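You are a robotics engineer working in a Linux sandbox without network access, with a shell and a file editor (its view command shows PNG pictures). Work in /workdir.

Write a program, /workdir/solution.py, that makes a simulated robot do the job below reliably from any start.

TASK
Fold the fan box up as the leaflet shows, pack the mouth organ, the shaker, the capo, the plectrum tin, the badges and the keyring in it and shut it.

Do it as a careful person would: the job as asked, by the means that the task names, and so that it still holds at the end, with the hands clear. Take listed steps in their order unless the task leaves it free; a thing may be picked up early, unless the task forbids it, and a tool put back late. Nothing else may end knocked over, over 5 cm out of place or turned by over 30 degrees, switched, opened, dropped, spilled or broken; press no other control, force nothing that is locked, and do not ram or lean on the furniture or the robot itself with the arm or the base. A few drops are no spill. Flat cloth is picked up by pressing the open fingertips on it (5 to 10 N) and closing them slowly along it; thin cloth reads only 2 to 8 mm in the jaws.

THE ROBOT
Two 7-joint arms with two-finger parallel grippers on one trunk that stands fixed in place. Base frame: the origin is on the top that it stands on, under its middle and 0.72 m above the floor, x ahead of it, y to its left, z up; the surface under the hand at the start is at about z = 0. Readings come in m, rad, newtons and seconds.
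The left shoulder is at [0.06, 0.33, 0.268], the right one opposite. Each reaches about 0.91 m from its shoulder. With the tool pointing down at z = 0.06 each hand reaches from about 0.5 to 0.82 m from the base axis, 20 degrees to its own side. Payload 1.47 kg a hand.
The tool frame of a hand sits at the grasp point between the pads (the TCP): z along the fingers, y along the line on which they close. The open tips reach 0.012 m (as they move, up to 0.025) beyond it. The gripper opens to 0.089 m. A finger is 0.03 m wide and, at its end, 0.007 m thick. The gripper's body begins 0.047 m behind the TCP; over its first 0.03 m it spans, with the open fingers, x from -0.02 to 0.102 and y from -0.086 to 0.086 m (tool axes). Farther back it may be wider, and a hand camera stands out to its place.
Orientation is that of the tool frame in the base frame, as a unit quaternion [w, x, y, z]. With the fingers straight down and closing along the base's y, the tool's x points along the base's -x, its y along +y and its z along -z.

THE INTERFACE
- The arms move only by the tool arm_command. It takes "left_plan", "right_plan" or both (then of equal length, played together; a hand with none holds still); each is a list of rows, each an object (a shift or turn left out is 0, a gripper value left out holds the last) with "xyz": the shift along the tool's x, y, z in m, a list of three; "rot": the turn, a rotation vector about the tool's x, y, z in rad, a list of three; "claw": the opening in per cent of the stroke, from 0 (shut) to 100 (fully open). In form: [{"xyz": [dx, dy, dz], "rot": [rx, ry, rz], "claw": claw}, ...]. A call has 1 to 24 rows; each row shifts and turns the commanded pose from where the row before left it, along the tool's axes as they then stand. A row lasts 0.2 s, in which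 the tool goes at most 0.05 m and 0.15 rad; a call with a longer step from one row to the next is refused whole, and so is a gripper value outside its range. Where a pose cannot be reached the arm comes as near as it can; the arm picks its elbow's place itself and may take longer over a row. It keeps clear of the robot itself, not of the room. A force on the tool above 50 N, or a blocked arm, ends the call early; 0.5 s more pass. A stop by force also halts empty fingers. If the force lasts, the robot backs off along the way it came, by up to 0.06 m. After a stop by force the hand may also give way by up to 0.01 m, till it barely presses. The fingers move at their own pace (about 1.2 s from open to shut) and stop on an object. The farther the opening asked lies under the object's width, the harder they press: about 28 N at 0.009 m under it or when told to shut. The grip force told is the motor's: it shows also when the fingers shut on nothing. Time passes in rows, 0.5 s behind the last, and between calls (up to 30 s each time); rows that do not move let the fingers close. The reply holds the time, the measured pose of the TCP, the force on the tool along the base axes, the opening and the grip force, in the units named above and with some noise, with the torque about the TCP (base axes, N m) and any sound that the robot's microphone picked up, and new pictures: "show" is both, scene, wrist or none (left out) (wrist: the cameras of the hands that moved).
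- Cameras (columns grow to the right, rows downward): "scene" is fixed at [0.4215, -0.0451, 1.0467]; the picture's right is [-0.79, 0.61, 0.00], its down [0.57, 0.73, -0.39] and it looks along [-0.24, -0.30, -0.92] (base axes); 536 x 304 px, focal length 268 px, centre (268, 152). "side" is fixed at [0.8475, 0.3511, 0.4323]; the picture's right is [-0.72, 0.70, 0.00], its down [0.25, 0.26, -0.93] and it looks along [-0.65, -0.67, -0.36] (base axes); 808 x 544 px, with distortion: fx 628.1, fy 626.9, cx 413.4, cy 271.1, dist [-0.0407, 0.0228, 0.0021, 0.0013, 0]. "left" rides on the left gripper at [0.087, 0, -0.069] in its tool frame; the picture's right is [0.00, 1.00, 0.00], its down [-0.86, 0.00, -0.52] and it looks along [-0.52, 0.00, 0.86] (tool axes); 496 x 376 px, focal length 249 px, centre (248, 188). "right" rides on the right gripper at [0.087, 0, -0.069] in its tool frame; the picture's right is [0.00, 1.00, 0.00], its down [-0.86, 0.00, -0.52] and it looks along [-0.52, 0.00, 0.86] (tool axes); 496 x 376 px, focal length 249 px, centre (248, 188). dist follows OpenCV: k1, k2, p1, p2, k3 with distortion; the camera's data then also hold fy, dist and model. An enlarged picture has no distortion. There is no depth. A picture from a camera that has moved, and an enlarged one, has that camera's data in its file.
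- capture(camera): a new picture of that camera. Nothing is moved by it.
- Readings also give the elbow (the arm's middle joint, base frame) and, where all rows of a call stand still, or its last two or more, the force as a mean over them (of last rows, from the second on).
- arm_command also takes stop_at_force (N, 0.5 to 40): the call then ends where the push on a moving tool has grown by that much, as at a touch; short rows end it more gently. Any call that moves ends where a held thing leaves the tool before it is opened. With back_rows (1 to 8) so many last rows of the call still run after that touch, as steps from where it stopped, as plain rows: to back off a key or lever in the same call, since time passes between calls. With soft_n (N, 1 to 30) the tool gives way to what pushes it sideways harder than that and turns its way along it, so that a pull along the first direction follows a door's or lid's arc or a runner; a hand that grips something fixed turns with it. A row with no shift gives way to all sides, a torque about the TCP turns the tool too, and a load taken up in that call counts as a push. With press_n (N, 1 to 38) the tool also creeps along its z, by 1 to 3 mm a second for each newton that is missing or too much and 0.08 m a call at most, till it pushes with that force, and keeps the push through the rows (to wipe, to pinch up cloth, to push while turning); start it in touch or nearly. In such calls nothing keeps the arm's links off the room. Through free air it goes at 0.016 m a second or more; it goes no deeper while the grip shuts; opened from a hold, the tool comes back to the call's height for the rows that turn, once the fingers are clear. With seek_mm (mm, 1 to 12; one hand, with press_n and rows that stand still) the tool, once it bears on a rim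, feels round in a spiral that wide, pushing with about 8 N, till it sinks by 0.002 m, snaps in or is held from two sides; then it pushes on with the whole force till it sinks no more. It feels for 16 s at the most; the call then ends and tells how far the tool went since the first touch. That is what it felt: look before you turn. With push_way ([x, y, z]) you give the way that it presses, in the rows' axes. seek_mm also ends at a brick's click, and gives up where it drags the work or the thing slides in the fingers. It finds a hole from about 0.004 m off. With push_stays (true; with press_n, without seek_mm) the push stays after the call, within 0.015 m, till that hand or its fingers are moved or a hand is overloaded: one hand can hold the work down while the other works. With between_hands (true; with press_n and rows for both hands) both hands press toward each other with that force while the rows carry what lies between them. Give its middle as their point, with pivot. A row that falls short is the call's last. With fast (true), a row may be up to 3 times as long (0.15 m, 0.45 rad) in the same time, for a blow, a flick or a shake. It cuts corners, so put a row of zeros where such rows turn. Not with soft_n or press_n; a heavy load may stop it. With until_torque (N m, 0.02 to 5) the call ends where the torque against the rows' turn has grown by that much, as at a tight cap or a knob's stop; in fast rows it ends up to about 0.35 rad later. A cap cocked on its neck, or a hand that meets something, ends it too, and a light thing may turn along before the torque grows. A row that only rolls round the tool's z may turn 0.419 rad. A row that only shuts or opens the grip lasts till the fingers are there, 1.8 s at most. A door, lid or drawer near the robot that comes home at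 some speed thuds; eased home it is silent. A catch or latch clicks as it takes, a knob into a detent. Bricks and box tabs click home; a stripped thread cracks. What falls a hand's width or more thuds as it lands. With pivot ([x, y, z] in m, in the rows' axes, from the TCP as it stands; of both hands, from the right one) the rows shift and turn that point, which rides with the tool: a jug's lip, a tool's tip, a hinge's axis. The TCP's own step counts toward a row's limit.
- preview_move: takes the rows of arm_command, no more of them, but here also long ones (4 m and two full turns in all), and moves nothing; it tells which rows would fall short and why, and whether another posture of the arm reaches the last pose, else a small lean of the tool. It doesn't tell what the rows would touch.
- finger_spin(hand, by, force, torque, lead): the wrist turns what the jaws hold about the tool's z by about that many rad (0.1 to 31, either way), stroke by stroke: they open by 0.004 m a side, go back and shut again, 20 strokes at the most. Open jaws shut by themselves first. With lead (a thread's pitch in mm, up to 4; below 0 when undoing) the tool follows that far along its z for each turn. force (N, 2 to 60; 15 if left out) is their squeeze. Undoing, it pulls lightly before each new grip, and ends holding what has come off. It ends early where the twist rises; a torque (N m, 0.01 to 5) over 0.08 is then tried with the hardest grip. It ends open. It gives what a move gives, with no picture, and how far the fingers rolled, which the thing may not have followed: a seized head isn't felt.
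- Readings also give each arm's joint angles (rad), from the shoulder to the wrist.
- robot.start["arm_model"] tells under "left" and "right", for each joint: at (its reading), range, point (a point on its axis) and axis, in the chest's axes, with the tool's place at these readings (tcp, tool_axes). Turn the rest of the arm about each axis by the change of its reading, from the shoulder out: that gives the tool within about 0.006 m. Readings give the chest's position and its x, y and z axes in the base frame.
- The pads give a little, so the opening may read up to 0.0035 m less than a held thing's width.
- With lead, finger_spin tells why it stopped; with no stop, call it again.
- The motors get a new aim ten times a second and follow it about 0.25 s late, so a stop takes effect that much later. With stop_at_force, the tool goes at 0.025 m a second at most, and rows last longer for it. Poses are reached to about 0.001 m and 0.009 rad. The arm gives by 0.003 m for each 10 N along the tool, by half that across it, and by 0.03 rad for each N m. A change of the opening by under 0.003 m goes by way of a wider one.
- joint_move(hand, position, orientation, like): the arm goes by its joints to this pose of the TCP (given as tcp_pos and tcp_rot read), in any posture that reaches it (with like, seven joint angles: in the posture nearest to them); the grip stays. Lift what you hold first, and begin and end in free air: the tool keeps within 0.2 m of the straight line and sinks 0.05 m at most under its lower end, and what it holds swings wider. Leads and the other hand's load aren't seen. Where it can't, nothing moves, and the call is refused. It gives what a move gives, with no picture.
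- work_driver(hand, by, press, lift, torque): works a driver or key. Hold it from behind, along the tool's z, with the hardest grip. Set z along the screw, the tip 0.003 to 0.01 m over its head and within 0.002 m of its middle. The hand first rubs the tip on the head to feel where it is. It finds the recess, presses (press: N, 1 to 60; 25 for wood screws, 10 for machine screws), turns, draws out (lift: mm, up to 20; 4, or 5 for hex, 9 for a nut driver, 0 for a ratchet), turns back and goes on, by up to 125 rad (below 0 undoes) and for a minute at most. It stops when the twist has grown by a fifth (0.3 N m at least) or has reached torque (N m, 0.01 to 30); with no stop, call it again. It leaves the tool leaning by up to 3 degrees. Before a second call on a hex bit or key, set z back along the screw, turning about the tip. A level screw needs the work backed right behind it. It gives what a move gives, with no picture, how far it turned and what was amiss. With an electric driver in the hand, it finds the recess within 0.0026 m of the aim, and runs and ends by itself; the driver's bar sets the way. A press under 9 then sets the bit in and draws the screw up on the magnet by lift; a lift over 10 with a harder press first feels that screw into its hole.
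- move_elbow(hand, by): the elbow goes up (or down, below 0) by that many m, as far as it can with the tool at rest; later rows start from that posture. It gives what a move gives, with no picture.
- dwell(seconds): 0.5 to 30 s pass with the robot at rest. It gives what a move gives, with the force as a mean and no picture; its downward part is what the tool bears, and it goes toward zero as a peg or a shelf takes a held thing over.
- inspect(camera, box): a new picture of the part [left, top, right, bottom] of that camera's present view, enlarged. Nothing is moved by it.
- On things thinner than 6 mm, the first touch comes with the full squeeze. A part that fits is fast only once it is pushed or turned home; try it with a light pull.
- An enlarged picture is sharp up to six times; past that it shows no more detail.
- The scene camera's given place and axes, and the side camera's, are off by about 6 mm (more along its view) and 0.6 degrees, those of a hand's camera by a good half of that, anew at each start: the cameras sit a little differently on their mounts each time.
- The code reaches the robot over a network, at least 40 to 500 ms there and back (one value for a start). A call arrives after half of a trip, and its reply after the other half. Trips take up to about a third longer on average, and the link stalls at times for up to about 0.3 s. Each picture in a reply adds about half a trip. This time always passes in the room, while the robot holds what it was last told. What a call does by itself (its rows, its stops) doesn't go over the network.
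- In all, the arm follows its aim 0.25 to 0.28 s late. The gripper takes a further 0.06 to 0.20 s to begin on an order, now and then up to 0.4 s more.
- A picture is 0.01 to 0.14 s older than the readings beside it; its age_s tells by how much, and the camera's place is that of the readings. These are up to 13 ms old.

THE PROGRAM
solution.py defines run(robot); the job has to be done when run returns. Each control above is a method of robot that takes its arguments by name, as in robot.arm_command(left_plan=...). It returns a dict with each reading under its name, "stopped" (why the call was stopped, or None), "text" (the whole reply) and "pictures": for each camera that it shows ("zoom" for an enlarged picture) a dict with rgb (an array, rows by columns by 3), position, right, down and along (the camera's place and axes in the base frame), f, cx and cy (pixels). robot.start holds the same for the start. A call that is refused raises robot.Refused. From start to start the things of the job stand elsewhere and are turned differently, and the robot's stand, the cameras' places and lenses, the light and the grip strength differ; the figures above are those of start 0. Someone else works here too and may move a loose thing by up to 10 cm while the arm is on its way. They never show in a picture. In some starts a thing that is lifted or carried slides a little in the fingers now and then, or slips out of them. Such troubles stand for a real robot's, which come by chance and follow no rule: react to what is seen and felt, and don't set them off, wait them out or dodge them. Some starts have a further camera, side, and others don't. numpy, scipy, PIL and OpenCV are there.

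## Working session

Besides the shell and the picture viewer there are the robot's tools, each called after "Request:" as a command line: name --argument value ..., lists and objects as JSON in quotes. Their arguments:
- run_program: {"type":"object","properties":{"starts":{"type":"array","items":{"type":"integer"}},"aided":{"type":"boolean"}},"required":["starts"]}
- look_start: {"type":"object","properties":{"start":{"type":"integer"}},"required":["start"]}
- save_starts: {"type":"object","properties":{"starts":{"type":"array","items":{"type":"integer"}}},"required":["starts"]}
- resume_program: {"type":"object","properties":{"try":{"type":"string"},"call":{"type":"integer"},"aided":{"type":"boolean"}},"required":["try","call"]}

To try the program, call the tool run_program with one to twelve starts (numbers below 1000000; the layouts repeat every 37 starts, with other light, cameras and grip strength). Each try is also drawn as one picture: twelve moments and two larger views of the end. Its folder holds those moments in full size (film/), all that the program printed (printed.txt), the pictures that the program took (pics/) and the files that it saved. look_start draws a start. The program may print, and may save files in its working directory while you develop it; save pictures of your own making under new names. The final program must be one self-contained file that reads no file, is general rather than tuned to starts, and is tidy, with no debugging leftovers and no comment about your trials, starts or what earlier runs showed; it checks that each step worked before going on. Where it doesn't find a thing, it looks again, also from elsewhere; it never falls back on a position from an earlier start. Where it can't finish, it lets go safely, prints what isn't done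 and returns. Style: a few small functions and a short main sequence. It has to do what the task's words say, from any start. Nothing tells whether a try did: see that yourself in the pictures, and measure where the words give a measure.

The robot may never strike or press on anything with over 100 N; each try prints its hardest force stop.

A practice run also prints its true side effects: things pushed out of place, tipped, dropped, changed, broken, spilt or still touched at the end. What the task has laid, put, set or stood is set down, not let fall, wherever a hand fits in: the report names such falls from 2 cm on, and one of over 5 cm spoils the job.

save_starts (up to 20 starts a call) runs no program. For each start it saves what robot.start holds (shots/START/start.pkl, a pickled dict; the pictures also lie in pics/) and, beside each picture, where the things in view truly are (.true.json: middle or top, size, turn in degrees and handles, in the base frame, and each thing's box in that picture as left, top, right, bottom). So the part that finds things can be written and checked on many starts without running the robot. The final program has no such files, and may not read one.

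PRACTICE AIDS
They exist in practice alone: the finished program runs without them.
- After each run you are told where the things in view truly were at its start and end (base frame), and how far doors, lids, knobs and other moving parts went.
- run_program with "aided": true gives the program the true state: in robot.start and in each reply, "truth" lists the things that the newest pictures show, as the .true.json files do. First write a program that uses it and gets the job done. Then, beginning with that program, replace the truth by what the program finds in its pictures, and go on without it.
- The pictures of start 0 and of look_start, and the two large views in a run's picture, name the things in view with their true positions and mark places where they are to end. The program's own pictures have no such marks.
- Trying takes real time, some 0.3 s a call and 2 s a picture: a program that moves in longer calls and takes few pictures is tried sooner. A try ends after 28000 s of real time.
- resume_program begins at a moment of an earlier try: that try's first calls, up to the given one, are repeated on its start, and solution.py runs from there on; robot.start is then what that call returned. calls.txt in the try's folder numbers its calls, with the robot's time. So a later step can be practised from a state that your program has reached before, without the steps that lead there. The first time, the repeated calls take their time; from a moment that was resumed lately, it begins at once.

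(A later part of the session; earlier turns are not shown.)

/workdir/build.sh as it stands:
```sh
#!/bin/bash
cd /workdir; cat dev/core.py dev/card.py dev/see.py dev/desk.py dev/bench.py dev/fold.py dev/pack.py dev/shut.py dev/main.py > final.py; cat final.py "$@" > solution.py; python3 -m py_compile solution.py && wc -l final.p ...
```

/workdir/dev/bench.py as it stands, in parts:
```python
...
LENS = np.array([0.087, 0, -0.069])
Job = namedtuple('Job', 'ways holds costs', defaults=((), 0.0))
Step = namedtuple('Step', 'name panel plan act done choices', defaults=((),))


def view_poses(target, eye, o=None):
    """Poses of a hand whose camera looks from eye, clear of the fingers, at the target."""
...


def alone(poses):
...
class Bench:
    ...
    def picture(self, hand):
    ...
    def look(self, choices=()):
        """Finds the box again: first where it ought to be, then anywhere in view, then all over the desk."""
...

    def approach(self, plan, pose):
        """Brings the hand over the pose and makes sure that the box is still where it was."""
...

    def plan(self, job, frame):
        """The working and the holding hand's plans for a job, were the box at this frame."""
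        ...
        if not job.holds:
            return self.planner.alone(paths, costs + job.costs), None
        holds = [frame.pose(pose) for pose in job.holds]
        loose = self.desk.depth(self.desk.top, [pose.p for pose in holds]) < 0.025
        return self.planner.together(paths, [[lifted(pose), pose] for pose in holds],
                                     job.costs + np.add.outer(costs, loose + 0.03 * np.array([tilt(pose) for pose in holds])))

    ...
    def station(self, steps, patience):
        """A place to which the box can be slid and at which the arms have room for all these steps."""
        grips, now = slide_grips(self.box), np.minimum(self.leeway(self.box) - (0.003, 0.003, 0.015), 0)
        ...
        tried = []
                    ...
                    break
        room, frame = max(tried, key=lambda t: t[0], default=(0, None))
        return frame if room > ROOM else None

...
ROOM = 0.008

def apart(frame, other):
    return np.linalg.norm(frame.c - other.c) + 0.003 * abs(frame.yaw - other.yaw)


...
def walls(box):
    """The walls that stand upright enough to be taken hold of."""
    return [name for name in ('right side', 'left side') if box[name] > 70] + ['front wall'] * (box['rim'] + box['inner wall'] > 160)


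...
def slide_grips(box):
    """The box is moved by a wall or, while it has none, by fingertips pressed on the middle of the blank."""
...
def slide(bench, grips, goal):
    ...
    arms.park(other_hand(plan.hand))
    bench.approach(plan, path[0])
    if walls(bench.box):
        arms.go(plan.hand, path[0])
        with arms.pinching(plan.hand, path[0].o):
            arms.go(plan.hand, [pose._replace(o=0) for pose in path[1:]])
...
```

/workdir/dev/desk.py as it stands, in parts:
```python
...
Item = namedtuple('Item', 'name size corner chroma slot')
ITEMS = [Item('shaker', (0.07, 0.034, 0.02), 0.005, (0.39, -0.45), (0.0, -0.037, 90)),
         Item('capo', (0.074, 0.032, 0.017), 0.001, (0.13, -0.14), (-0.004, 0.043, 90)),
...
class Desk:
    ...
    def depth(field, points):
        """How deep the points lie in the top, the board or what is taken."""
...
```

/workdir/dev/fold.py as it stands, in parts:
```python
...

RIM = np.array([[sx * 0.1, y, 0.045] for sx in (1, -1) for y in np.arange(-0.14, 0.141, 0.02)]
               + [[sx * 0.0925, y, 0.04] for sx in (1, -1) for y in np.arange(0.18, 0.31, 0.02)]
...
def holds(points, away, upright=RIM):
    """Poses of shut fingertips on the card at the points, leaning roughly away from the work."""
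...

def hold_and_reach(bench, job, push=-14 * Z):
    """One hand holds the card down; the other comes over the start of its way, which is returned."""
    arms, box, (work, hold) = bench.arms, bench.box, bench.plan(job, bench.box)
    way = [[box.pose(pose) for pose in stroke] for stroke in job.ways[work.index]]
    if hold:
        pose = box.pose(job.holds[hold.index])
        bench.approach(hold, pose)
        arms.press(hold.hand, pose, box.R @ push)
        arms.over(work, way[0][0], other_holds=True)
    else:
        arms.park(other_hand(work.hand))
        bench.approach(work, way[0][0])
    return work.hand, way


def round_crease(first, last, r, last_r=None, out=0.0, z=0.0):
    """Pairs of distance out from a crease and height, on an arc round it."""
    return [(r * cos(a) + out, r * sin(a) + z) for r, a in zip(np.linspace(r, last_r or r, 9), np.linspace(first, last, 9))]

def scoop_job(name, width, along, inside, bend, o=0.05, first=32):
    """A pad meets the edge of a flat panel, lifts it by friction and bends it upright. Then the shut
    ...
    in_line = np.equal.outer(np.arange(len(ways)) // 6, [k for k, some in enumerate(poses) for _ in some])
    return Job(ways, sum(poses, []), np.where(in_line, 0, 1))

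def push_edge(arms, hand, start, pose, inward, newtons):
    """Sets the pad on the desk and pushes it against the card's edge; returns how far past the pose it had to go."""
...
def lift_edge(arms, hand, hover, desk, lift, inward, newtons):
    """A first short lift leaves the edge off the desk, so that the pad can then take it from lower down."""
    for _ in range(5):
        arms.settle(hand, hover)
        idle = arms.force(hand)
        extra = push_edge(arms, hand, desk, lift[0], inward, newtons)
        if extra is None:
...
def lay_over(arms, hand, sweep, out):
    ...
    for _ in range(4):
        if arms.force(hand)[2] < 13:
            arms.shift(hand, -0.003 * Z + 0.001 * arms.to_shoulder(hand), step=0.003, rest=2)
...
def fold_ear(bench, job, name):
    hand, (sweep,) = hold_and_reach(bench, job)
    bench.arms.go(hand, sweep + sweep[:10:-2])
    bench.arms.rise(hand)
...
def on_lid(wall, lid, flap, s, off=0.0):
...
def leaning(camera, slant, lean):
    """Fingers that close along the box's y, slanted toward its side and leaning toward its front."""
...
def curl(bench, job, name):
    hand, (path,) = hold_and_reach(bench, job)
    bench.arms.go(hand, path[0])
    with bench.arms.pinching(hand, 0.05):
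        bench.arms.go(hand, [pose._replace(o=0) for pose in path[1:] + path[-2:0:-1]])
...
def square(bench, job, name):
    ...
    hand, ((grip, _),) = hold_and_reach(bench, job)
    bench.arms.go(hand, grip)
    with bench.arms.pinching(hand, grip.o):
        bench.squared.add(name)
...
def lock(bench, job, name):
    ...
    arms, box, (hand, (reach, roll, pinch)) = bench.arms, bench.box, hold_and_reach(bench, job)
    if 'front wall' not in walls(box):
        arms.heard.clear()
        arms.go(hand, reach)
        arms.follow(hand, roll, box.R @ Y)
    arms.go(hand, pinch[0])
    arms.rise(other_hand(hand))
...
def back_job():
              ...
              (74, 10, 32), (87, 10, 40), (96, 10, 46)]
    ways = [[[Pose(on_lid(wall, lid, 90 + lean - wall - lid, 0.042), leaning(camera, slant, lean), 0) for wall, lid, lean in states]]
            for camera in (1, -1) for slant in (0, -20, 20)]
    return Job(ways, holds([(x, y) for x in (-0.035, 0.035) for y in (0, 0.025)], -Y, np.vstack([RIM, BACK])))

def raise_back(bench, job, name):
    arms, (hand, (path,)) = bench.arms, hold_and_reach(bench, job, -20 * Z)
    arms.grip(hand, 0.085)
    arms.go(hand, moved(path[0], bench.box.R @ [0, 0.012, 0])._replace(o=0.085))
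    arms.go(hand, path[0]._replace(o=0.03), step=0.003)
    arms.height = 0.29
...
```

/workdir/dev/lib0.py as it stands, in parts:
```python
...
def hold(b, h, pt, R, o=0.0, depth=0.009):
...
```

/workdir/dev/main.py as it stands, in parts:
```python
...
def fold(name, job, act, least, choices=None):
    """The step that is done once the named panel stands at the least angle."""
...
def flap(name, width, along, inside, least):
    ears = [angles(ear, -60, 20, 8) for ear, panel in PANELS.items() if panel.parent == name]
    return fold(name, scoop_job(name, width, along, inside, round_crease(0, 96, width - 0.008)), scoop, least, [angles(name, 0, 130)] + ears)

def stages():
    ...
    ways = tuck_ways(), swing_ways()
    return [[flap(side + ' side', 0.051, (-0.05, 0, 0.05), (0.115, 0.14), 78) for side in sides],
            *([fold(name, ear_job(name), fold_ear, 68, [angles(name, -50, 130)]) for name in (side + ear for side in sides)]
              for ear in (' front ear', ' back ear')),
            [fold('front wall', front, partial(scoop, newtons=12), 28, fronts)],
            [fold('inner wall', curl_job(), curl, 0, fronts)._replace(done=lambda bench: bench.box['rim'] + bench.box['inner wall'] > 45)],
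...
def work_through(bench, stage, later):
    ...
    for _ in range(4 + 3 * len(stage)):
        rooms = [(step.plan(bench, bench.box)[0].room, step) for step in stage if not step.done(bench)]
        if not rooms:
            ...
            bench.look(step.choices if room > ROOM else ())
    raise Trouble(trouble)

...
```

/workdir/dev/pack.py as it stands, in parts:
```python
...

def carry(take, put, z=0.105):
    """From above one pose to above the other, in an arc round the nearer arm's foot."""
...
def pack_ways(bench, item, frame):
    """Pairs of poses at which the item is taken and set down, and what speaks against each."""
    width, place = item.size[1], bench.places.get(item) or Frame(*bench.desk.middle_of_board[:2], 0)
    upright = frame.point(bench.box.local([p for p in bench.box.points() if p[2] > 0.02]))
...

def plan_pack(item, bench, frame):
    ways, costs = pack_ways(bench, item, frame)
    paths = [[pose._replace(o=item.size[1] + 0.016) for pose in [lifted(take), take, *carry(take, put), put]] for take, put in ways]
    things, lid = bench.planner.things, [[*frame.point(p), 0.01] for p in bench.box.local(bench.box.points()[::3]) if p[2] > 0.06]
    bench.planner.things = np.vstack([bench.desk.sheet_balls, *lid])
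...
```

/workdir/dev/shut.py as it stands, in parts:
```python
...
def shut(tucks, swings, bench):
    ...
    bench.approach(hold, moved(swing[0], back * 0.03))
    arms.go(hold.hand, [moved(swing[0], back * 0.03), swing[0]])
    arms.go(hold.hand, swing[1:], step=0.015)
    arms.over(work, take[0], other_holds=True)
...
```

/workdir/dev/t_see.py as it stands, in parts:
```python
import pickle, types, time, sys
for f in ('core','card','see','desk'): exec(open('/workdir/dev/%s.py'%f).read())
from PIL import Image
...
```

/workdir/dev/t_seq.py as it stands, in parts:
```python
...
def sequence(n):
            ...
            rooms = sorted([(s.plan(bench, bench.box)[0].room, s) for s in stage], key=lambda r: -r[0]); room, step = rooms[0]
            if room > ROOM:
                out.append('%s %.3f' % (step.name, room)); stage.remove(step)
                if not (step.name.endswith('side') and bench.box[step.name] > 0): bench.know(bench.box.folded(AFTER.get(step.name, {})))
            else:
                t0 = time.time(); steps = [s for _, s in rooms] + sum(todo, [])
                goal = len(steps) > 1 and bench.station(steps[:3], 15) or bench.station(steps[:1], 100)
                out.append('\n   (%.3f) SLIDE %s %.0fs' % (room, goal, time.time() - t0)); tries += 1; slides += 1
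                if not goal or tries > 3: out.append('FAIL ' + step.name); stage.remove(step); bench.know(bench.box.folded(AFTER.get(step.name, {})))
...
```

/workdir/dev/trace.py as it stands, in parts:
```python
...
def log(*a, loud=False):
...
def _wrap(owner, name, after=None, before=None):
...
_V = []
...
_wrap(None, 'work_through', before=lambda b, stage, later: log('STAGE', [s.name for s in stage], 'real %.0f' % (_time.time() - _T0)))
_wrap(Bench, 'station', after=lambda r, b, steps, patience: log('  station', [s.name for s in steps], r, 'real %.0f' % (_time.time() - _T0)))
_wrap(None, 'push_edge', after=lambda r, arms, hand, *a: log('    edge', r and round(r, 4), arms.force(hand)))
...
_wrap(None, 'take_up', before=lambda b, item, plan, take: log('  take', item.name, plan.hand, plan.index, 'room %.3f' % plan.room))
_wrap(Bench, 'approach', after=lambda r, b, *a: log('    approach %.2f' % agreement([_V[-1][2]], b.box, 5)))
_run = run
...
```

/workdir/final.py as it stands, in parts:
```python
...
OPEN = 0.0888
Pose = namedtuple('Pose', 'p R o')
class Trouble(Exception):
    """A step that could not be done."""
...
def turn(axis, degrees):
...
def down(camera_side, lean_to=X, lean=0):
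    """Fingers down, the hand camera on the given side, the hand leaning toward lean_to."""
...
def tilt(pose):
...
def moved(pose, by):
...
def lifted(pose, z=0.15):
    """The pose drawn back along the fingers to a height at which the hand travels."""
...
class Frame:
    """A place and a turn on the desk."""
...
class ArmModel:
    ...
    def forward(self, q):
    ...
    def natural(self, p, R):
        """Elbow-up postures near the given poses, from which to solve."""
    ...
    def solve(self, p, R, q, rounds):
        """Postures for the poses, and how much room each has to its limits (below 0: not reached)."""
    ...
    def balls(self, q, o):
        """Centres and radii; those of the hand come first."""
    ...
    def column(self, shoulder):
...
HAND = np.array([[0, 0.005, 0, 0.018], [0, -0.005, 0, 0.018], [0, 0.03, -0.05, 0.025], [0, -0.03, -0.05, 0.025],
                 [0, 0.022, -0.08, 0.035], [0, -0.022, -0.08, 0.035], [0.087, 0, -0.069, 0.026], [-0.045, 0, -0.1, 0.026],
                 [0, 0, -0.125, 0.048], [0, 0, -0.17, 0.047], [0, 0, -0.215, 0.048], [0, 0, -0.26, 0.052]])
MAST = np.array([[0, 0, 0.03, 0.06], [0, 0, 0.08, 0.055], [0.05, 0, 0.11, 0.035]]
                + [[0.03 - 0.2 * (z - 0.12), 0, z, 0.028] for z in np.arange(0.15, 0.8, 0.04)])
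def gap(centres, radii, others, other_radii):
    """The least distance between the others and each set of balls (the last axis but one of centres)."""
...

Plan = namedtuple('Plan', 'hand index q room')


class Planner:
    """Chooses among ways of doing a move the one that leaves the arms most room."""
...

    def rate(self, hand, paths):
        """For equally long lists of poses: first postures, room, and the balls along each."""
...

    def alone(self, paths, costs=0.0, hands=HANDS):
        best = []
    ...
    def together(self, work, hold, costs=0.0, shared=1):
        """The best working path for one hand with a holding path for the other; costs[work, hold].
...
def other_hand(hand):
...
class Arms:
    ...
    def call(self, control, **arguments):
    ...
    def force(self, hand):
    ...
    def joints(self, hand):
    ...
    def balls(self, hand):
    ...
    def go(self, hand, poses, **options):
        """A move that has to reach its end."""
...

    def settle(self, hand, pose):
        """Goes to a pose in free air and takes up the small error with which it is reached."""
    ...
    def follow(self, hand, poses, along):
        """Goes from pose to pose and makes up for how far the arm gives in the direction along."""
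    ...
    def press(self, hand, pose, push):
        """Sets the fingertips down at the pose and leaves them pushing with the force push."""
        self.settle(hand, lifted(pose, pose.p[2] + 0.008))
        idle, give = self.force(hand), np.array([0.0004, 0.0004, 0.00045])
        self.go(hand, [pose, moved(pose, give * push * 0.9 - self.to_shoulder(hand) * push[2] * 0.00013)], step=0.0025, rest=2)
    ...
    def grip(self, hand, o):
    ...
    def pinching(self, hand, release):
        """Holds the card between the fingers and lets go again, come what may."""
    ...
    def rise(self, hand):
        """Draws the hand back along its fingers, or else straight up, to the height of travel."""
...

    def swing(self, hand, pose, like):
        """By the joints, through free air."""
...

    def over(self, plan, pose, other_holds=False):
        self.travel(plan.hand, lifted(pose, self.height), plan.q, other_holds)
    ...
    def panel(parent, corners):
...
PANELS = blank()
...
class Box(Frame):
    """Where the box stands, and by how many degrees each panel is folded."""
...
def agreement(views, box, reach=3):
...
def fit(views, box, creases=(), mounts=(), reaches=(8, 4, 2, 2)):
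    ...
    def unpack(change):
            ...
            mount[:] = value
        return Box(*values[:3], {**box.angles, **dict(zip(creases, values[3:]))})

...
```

View /tmp/m.png

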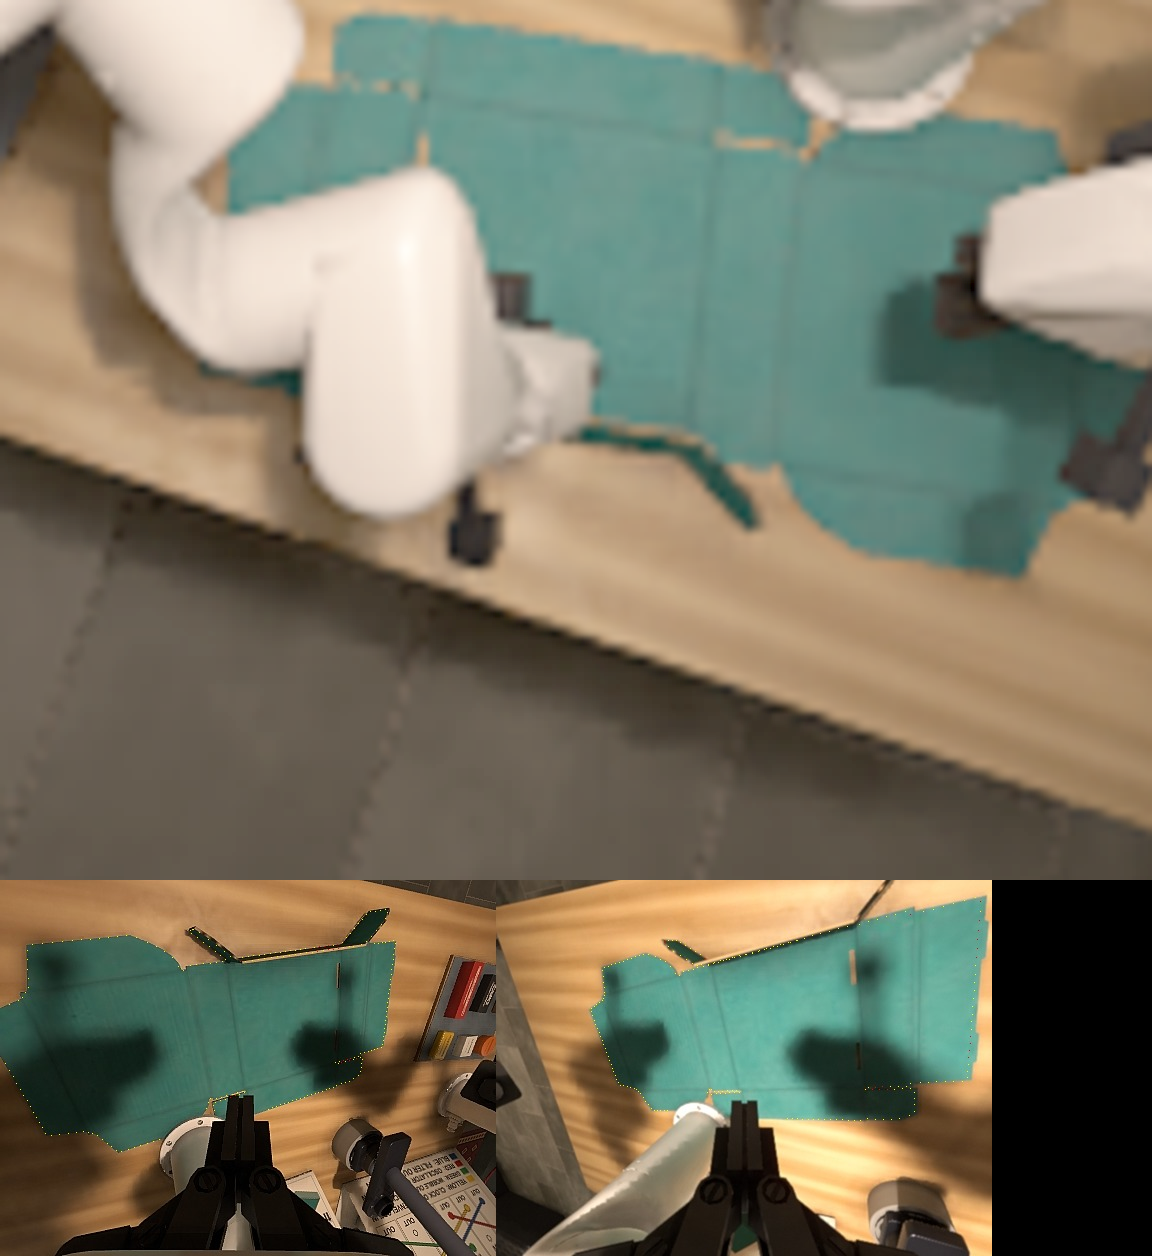

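```bash
cd /workdir && mkdir -p keep/056 && cp dev/{core,card,see,desk,bench,fold,pack,shut,main,trace}.py keep/056/ && cat > /tmp/ed.py <<'EOF'
def sub(f, a, b, count=1):
    p='/workdir/dev/%s.py'%f; s=open(p).read()
    assert s.count(a)>=1, (f, a)
    assert count!=1 or s.count(a)==1, ('multiple', f, a)
    open(p,'w').write(s.replace(a,b))
def between(f, a, z, b):
    p='/workdir/dev/%s.py'%f; s=open(p).read()
    i=s.index(a); j=s.index(z,i) if z else len(s)
    open(p,'w').write(s[:i]+b+s[j:])
EOF
cat > /tmp/e1.py <<'EOF'
exec(open('/tmp/ed.py').read())
between('core', '    def rate(self, hand, paths):', '    def alone(self', '''    def clearance(self, hand, q, o):
        """How far the arm in these postures stays from the robot's fixed parts and from things; also its balls."""
        arm, n = self.arms[hand], len(HAND) + 1
        fixed, own = np.vstack([MAST, self.arms[other_hand(hand)].column(0.12), self.things]), arm.column(0.095)
        centres, radii = arm.balls(q, o)
        return np.minimum(gap(centres, radii, fixed[:, :3], fixed[:, 3]), gap(centres[:, :n], radii[:n], own[:, :3], own[:, 3])), centres, radii

    def rate(self, hand, paths):
        """For equally long lists of poses: first postures, room, and the balls along each."""
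        arm, count = self.arms[hand], len(paths[0])
        p, R, o = (np.array(v) for v in zip(*(pose for path in paths for pose in path)))
        first, _ = arm.solve(p[::count], R[::count], arm.natural(p[::count], R[::count]), 12)
        q, room = arm.solve(p, R, np.repeat(first, count, 0), 10)
        clear, centres, radii = self.clearance(hand, q, o)
        return first, np.minimum(room, clear).reshape(-1, count).min(1), centres.reshape(len(paths), count, -1, 3), radii

''')
sub('core', '''Plan = namedtuple('Plan', 'hand index q room')
''', '''Plan = namedtuple('Plan', 'hand index q room')
DETOURS = np.array(sorted(([a, b, 0, c, 0, 0, 0] for a in (0, -0.3, 0.3, -0.7, 0.7) for b in (0, -0.3, -0.7) for c in (0, -0.4, 0.4)),
                          key=np.linalg.norm))
''')
sub('core', '''    def settle(self, hand, pose):''', '''    def lower(self, hand, pose):
        """Comes down to the pose, feeling for anything that may be in the way."""
        self.go(hand, lifted(pose, self.height - 0.04))
        self.go(hand, pose, stop_at_force=8)

    def settle(self, hand, pose):''')
sub('core', '''        self.settle(hand, lifted(pose, pose.p[2] + 0.008))
''', '''        self.settle(hand, lifted(pose, pose.p[2] + 0.008))
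''')
between('core', '    def swing(self, hand, pose, like):', '    def over(self', '''    def route(self, hand, q):
        """Postures through which the arm gets to q, above the box and clear of the other arm; none if there is no way."""
        arm, now, other = self.planner.arms[hand], self.joints(hand), self.balls(other_hand(hand))
        vias = np.clip((now + q) / 2 + DETOURS, arm.low, arm.high)
        ways = np.vstack([np.linspace(now, vias, 12), np.linspace(vias, q, 12)]).reshape(-1, 7)
        clear, centres, radii = self.planner.clearance(hand, ways, np.full(len(ways), self.pose(hand).o))
        over_box = (centres[..., 2] - radii)[:, :len(HAND)].min(1) - self.height + 0.07
        gaps = np.array([gap(centres, radii, other[:, :3], other[:, 3]), clear + 0.01, over_box]).reshape(3, -1, len(vias))
        needed = np.minimum(gaps[:, [0, -1], :1].min(1) - 0.003, 0.015)
        for k in np.flatnonzero((gaps.min(1) > needed).all(0)):
            return [vias[k], q] if k else [q]
        return []

    def swing(self, hand, pose, q):
        """By the joints, through free air, to the pose in the posture q."""
        route = self.route(hand, q)
        if not route:
            raise Trouble('the %s arm finds no way' % hand)
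        self.parked.discard(hand)
        for like in route:
            p, R = pose[:2] if like is q else (v[0] for v in self.planner.arms[hand].forward(like[None])[:2])
            x, y, z, w = Rotation.from_matrix(R).as_quat().tolist()
            why = self.call('joint_move', hand=hand, position=p.tolist(), orientation=[w, x, y, z], like=like.tolist())['stopped']
            self.aim[hand] = self.pose(hand)._replace(o=None) if why else Pose(p, R, self.aim[hand].o)
            if why:
                raise Trouble('the %s hand was stopped (%s)' % (hand, why))

    def park(self, hand):
        if hand not in self.parked:
            side = 1 if hand == 'left' else -1
            arm, p = self.planner.arms[hand], np.array([[0.33, side * 0.48, 0.36]])
            R = down(turn(Z, side * 27) @ X)[None]
            like, _ = arm.solve(p, R, arm.natural(p, R), 14)
            self.rise(hand)
            like[0, 6] = self.joints(hand)[6].clip(-2.8, 2.8)
            self.swing(hand, Pose(p[0], arm.forward(like)[1][0], None), like[0])
            self.parked.add(hand)

    def travel(self, hand, pose, q, other_holds=False):
        """Brings the hand to a pose in free air, in a posture like q and with the pose's opening."""
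        (q,), _ = self.planner.arms[hand].solve(pose.p[None], pose.R[None], q[None], 4)
        other = self.balls(other_hand(hand))
        self.rise(hand)
        taken = gap(*self.planner.arms[hand].balls(q[None], [OPEN]), other[:, :3], other[:, 3]) < 0.015
        if not other_holds and (taken or not self.route(hand, q)):
            self.park(other_hand(hand))
        self.swing(hand, pose, q)
        if pose.o is not None and pose.o != self.aim[hand].o:
            self.grip(hand, pose.o)

''')
# perception
sub('see', '''        return Box(*values[:3], {**box.angles, **dict(zip(creases, values[3:]))})''',
 '''        return Box(*values[:3], {**box.angles, **{name: max(angle, -90 if 'ear' in name else -2) for name, angle in zip(creases, values[3:])}})''')
# bench
between('bench', '    def approach(self', '    def plan(self', '''    def check(self, hand, reach):
        """Makes sure that the box is still where it was."""
        if agreement([self.picture(hand)], self.box, reach) < 0.35:
            raise Trouble('the box has been moved')

    def approach(self, plan, pose, other_holds=False):
        """Brings the hand down to the pose, with a look at the box before and after."""
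        self.arms.over(plan, pose, other_holds)
        self.check(plan.hand, 5)
        self.arms.lower(plan.hand, pose)
        self.check(plan.hand, 10)

''')
sub('bench', '''        loose = self.desk.depth(self.desk.top, [pose.p for pose in holds]) < 0.025
        return self.planner.together(paths, [[lifted(pose), pose] for pose in holds],
                                     job.costs + np.add.outer(costs, loose + 0.03 * np.array([tilt(pose) for pose in holds])))''',
'''        loose = self.desk.depth(self.desk.top, [pose.p for pose in holds]) < 0.025
        awry = np.array([0.03 * tilt(pose) + 0.025 * abs(pose.R[2, 1]) for pose in holds])
        return self.planner.together(paths, [[lifted(pose), pose] for pose in holds], job.costs + np.add.outer(costs, loose + awry))''')
sub('bench', '''Job = namedtuple('Job', 'ways holds costs', defaults=((), 0.0))
''', '''ROOM, LEAST_ROOM = 0.015, 0.007
''')
sub('bench', '''def view_poses(''', '''class Job:
    """Ways for the working hand, each a list of strokes, poses for the holding hand, and what speaks against each pair."""

    def __init__(self, ways, holds=(), costs=0.0):
        self.ways, self.holds, self.costs = ways, holds, costs + np.zeros((len(ways), max(len(holds), 1)))


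def view_poses(''')
sub('bench', 'costs + job.costs), None', 'costs + job.costs[:, 0]), None')
sub('bench', '"""A place to which the box can be slid and at which the arms have room for all these steps."""',
 '"""The place to which the box can be slid that leaves the arms most room for all these steps, and that room."""')
between('bench', "        room, frame = max(tried", 'def apart', '''        return max(tried, key=lambda t: t[0], default=(0, None))

    def make_room(self, steps, room):
        """Slides the box to where there is more room for the first step, if it can be also for the next ones; tells whether it did."""
        for some, patience, needed in ((steps[:3], 15, ROOM), (steps[:1], 60, max(room + 0.004, LEAST_ROOM))):
            better, goal = self.station(some, patience)
            if better > needed:
                slide(self, slide_grips(self.box), goal)
                return True
        if room < LEAST_ROOM:
            raise Trouble('there is no place at which the arms have room for the %s' % steps[0].name)
        return False


''')
sub('bench', '''    return [name for name in ('right side', 'left side') if box[name] > 70] + ['front wall'] * (box['rim'] + box['inner wall'] > 160)''',
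'''    upright = {'right side': box['right side'] > 70, 'left side': box['left side'] > 70,
               'front wall': box['front wall'] > 80 and box['rim'] + box['inner wall'] > 160}
    return [name for name in upright if upright[name]]''')
sub('bench', '''    bench.approach(plan, path[0])
    if walls(bench.box):
        arms.go(plan.hand, path[0])
''', '''    bench.approach(plan, lifted(path[0], 0.04))
    if walls(bench.box):
''')
# fold
sub('fold', 'RIM = np.array([[sx * 0.1, y, 0.045]', 'RIM = np.array([[sx * 0.092, y, 0.048]')
between('fold', 'def hold_and_reach', 'def round_crease', '''def hold_and_reach(bench, job, push=-14 * Z):
    """One hand holds the card down; the other comes to the start of its way, which is returned.
    Should the step have to be done again, another way and another hold are preferred."""
    arms, box, (work, hold) = bench.arms, bench.box, bench.plan(job, bench.box)
    way = [[box.pose(pose) for pose in stroke] for stroke in job.ways[work.index]]
    job.costs[work.index] += 0.004
    if hold:
        job.costs[:, hold.index] += 0.004
        pose = box.pose(job.holds[hold.index])
        bench.approach(hold, lifted(pose, 0.04))
        arms.press(hold.hand, pose, box.R @ push)
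    else:
        arms.park(other_hand(work.hand))
    bench.approach(work, way[0][0], other_holds=bool(hold))
    return work.hand, way


''')
sub('fold', '''    return Job(ways, sum(poses, []), np.where(in_line, 0, 1))''', '''    slanted = np.arange(len(ways))[:, None] % 3 > 0
    return Job(ways, sum(poses, []), ~in_line + 0.006 * slanted)''')
sub('fold', '''    for _ in range(5):
        arms.settle(hand, hover)
        idle = arms.force(hand)
        extra = push_edge(arms, hand, desk, lift[0], inward, newtons)''', '''    for more in (0, 1, 3, 5):
        arms.settle(hand, hover)
        idle = arms.force(hand)
        extra = push_edge(arms, hand, desk, lift[0], inward, newtons + more)''')
sub('fold', 'if arms.force(hand)[2] < 13:', 'if arms.force(hand)[2] < 16:')
sub('fold', '''    bench.arms.go(hand, sweep + sweep[:10:-2])''', '''    bench.arms.go(hand, sweep[1:] + sweep[:10:-2])''')
sub('fold', '''    bench.arms.go(hand, path[0])
    with bench.arms.pinching(hand, 0.05):''', '''    with bench.arms.pinching(hand, 0.05):''')
sub('fold', '''    bench.arms.go(hand, grip)
''', '')
sub('fold', '''    if 'front wall' not in walls(box):
        arms.heard.clear()
        arms.go(hand, reach)
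        arms.follow(hand, roll, box.R @ Y)
''', '''    if 'front wall' in walls(box):
        arms.go(hand, [lifted(reach[0], 0.12), lifted(pinch[0], 0.1)])
    else:
        arms.heard.clear()
        arms.go(hand, reach)
        arms.follow(hand, roll, box.R @ Y)
''')
between('fold', "    ways = [[[Pose(on_lid(wall, lid, 90 + lean", "    return Job(ways, holds([(x, y) for x in (-0.035", '''    paths = [[Pose(on_lid(wall, lid, 90 + lean - wall - lid, 0.042), leaning(camera, slant, lean), 0) for wall, lid, lean in states]
             for camera in (1, -1) for slant in (0, -20, 20)]
    ways = [[[moved(path[0], 0.012 * Y)._replace(o=0.085)], path] for path in paths]
''')
sub('fold', '''    arms, (hand, (path,)) = bench.arms, hold_and_reach(bench, job, -20 * Z)
    arms.grip(hand, 0.085)
    arms.go(hand, moved(path[0], bench.box.R @ [0, 0.012, 0])._replace(o=0.085))
''', '''    arms, (hand, (_, path)) = bench.arms, hold_and_reach(bench, job, -20 * Z)
''')
# pack
between('desk', 'ITEMS = [', 'BOARD =', '''ITEMS = [Item('mouth organ', (0.104, 0.03, 0.022), 0.001, (0.9, -0.22), (-0.055, 0.03, 90)),
         Item('shaker', (0.07, 0.034, 0.02), 0.005, (0.39, -0.45), (-0.002, -0.037, 90)),
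         Item('capo', (0.074, 0.032, 0.017), 0.001, (0.13, -0.14), (-0.003, 0.043, 90)),
         Item('plectrum tin', (0.06, 0.035, 0.016), 0.005, (0.27, -1.05), (0.05, -0.038, 0)),
         Item('badges', (0.048, 0.048, 0.018), 0.024, (0.62, -0.62), (0.05, 0.03, 0)),
         Item('keyring', (0.046, 0.038, 0.019), 0.001, (0.11, -0.14), (-0.055, -0.051, 90))]
''')
sub('pack', 'def carry(take, put, z=0.105):', 'def carry(take, put, z=0.095):')
sub('pack', "    width, place = item.size[1], bench.places.get(item) or Frame(*bench.desk.middle_of_board[:2], 0)", "    width, place = item.size[1], bench.places[item]")
sub('pack', '''def plan_pack(item, bench, frame):
''', '''def plan_pack(item, bench, frame):
    if item not in bench.places:
        return Plan(None, None, None, 1.0), None
''')
sub('shut', '''    arms.go(hold.hand, [moved(swing[0], back * 0.03), swing[0]])
    arms.go(hold.hand, swing[1:], step=0.015)''', '''    arms.go(hold.hand, swing, step=0.015)''')
# main
sub('main', '''    ears = [angles(ear, -60, 20, 8) for ear, panel in PANELS.items() if panel.parent == name]
    return fold(name, scoop_job(name, width, along, inside, round_crease(0, 96, width - 0.008)), scoop, least, [angles(name, 0, 130)] + ears)''',
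'''    ears = [ear for ear, panel in PANELS.items() if panel.parent == name]
    choices = [crossed(angles(name, 0, 130), [dict.fromkeys(ears, angle) for angle in (0, -20, -40)[:len(ears) + 1]])]
    return fold(name, scoop_job(name, width, along, inside, round_crease(0, 96, width - 0.008)), scoop, least, choices)''')
sub('main', "(0.115, 0.14), 78)", "(0.115, 0.14), 80)")
sub('main', "partial(scoop, newtons=12)", "partial(scoop, newtons=14)")
between('main', '        rooms = [(step.plan', '    raise Trouble(trouble)', '''        rooms = sorted(((step.plan(bench, bench.box)[0].room, step) for step in stage if not step.done(bench)), key=lambda r: -r[0])
        if not rooms:
            return
        (room, step), choices = rooms[0], ()
        try:
            if room > ROOM or not bench.make_room([step for _, step in rooms] + later, room):
                choices = step.choices
                step.act(bench)
        except Trouble as error:
            trouble = error
        if choices is not None:
            bench.look(choices)
''')
sub('trace', "_wrap(Bench, 'approach', after=lambda r, b, *a: log('    approach %.2f' % agreement([_V[-1][2]], b.box, 5)))",
 "_wrap(Bench, 'check', after=lambda r, b, hand, reach: log('    check %d %.2f' % (reach, agreement([_V[-1][2]], b.box, reach))))\n_wrap(Arms, 'route', after=lambda r, arms, hand, q: len(r) != 1 and log('    route', hand, len(r)))")
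sub('trace', "[s.name for s in steps], r, 'real", "[s.name for s in steps], '%.3f' % r[0], r[1], 'real")
sub('t_seq', "if room > ROOM:\n", "goal = None\n            if room <= ROOM:\n                global slide\n                got = []; slide = lambda b, g, goal: got.append(goal); t0 = time.time()\n                try: bench.make_room([s for _, s in rooms] + sum(todo, []), room)\n                except Trouble: got.append(0)\n            if room > ROOM or not got:\n")
sub('t_seq', "                t0 = time.time(); steps = [s for _, s in rooms] + sum(todo, [])\n                goal = len(steps) > 1 and bench.station(steps[:3], 15) or bench.station(steps[:1], 100)\n", "                goal = got[0]\n")
EOF
python3 /tmp/e1.py && ./build.sh dev/trace.py && export OMP_NUM_THREADS=1 OPENBLAS_NUM_THREADS=1; (timeout 560 python3 dev/t_seq.py 0 2 4 8 11 > /tmp/s1.txt 2>&1 &) ; timeout 560 python3 dev/t_seq.py 10 15 18 > /tmp/s2.txt 2>&1; sleep 5; cat /tmp/s1.txt /tmp/s2.txt
```

```text
1506 final.py
start 0 (0.315, -0.146, 61) | left side 0.036 | right side 0.030 | right front ear 0.049 | left front ear 0.048 | right back ear 0.066 | left back ear 0.039 | 
   (-1.000) SLIDE (0.300, -0.040, 41) 0s | front wall 0.044 | inner wall 0.052 | right side 0.092 | left side 0.090 | tabs 0.047 | 
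   (-0.005) SLIDE (0.380, -0.160, 11) 1s | right wing 0.023 | left wing 0.023 | flap 0.034 | 
   (-0.008) SLIDE (0.340, 0.000, 11) 1s | back wall 0.035 | mouth organ 0.041 | shaker 0.040 | capo 0.026 | plectrum tin 0.052 | badges 0.040 | keyring 0.043 | lid 0.016 
   slides 3 time 8
start 2 (0.267, 0.190, 11) | right side 0.019 | 
   (0.001) SLIDE (0.360, 0.080, 11) 1s | left side 0.044 | right front ear 0.058 | left front ear 0.055 | left back ear 0.045 | right back ear 0.044 | front wall 0.015 | inner wall 0.049 | right side 0.088 | left side 0.084 | tabs 0.030 | 
   (0.005) SLIDE (0.280, 0.000, -19) 17s | left wing 0.025 | right wing 0.019 | flap 0.038 | 
   (0.009) SLIDE (0.360, 0.000, -19) 1s | back wall 0.044 | mouth organ 0.043 | shaker 0.057 | capo 0.054 | plectrum tin 0.039 | badges 0.018 | keyring 0.028 | lid 0.022 
   slides 3 time 25
start 4 (0.216, 0.154, -154) | 
   (0.015) SLIDE (0.240, -0.120, -154) 14s | left side 0.030 | 
   (-0.007) SLIDE (0.300, -0.040, -164) 12s | right side 0.016 | right front ear 0.027 | left front ear 0.021 | right back ear 0.038 | 
   (0.005) SLIDE (0.300, -0.040, -184) 1s | left back ear 0.033 | front wall 0.031 | inner wall 0.047 | right side 0.051 | left side 0.033 | tabs 0.023 | left wing 0.019 | 
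   (-0.005) SLIDE (0.340, 0.040, -174) 2s | right wing 0.025 | flap 0.038 | back wall 0.037 | 
   (-0.008) SLIDE 0 13s | FAIL mouth organ | 
   (0.004) SLIDE (0.300, 0.000, -194) 9s | shaker 0.027 | 
   (-0.017) SLIDE (0.320, 0.040, -214) 10s | capo 0.020 | plectrum tin 0.026 | 
   (0.007) SLIDE (0.320, 0.040, -244) 15s | badges 0.027 | 
   (-0.025) SLIDE (0.260, 0.040, -224) 8s | keyring 0.021 | 
   (-0.019) SLIDE (0.340, -0.080, -194) 4s | lid 0.016 
   slides 10 time 95
start 8 (0.159, 0.135, -7) | 
   (0.009) SLIDE (0.340, 0.160, -7) 4s | right side 0.030 | left side 0.027 | left front ear 0.070 | right front ear 0.033 | right back ear 0.039 | left back ear 0.018 | front wall 0.028 | inner wall 0.062 | right side 0.077 | left side 0.068 | 
   (0.011) SLIDE (0.340, 0.040, 13) 8s | tabs 0.037 | right wing 0.017 | left wing 0.017 | flap 0.032 | back wall 0.035 | mouth organ 0.014 | shaker 0.059 | capo 0.041 | plectrum tin 0.047 | badges 0.040 | keyring 0.060 | lid 0.016 
   slides 2 time 46
start 11 (0.256, 0.014, 9) | 
   (-0.004) SLIDE (0.320, -0.040, 9) 4s | right side 0.033 | left side 0.032 | right front ear 0.048 | left front ear 0.044 | right back ear 0.069 | left back ear 0.053 | front wall 0.037 | inner wall 0.070 | right side 0.099 | left side 0.077 | tabs 0.016 | right wing 0.018 | 
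   (0.006) SLIDE (0.340, -0.160, -1) 10s | left wing 0.023 | flap 0.034 | 
   (0.003) SLIDE (0.340, -0.040, -11) 6s | back wall 0.041 | 
   (-0.002) SLIDE (0.300, -0.040, 79) 25s | mouth organ 0.014 | shaker 0.014 | capo 0.026 | plectrum tin 0.060 | badges 0.040 | keyring 0.053 | 
   (-0.040) SLIDE (0.320, 0.120, 29) 13s | lid 0.020 
   slides 5 time 106
start 10 (0.211, 0.159, 166) | left side 0.012 | 
   (-0.025) SLIDE 0 17s | FAIL right side | left front ear 0.029 | 
   (-0.039) SLIDE (0.260, -0.200, 196) 26s | right front ear 0.029 | 
   (-0.013) SLIDE (0.200, -0.080, 196) 17s | left back ear 0.032 | 
   (-0.013) SLIDE (0.240, 0.000, 186) 5s | right back ear 0.026 | front wall 0.032 | inner wall 0.025 | left side 0.025 | 
   (0.001) SLIDE (0.240, 0.040, 176) 14s | right side 0.024 | 
   (0.006) SLIDE (0.280, 0.040, 176) 13s | tabs 0.034 | 
   (-0.003) SLIDE (0.240, 0.000, 186) 24s | right wing 0.014 | 
   (0.003) SLIDE (0.280, 0.080, 166) 36s | left wing 0.017 | flap 0.033 | 
   (-0.003) SLIDE (0.260, 0.080, 176) 5s | back wall 0.025 | 
   (0.015) SLIDE (0.280, 0.120, 156) 8s | mouth organ 0.016 | shaker 0.039 | capo 0.034 | plectrum tin 0.042 | badges 0.028 | keyring 0.016 | 
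   (-0.143) SLIDE (0.300, 0.120, 176) 5s | lid 0.016 
   slides 11 time 221
start 15 (0.066, 0.158, 177) | right side 0.012 | left side 0.010 | 
   (0.001) SLIDE (0.300, 0.040, 167) 4s | right front ear 0.034 | left front ear 0.029 | left back ear 0.063 | right back ear 0.029 | front wall 0.039 | inner wall 0.066 | right side 0.072 | left side 0.062 | tabs 0.053 | left wing 0.016 | 
   (0.005) SLIDE (0.340, 0.040, 187) 11s | right wing 0.025 | flap 0.038 | back wall 0.038 | mouth organ 0.014 | shaker 0.046 | capo 0.037 | plectrum tin 0.054 | badges 0.027 | keyring 0.051 | lid 0.019 
   slides 2 time 100
start 18 (0.161, -0.131, 7) | 
   (0.003) SLIDE (0.280, -0.120, 7) 4s | left side 0.024 | right side 0.019 | right front ear 0.035 | 
   (0.007) SLIDE (0.300, -0.080, -3) 1s | left front ear 0.021 | right back ear 0.066 | left back ear 0.047 | front wall 0.039 | inner wall 0.071 | right side 0.092 | left side 0.068 | tabs 0.023 | right wing 0.023 | 
   (0.014) SLIDE (0.260, -0.080, -3) 21s | left wing 0.028 | flap 0.016 | 
   (-0.005) SLIDE (0.280, -0.080, 7) 5s | back wall 0.020 | 
   (-0.299) SLIDE 0 11s | FAIL mouth organ | shaker 0.035 | 
   (0.014) SLIDE (0.260, -0.080, 27) 5s | capo 0.016 | plectrum tin 0.037 | badges 0.027 | keyring 0.034 | 
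   (-0.076) SLIDE (0.280, 0.040, 7) 2s | lid 0.016 
   slides 7 time 55
```

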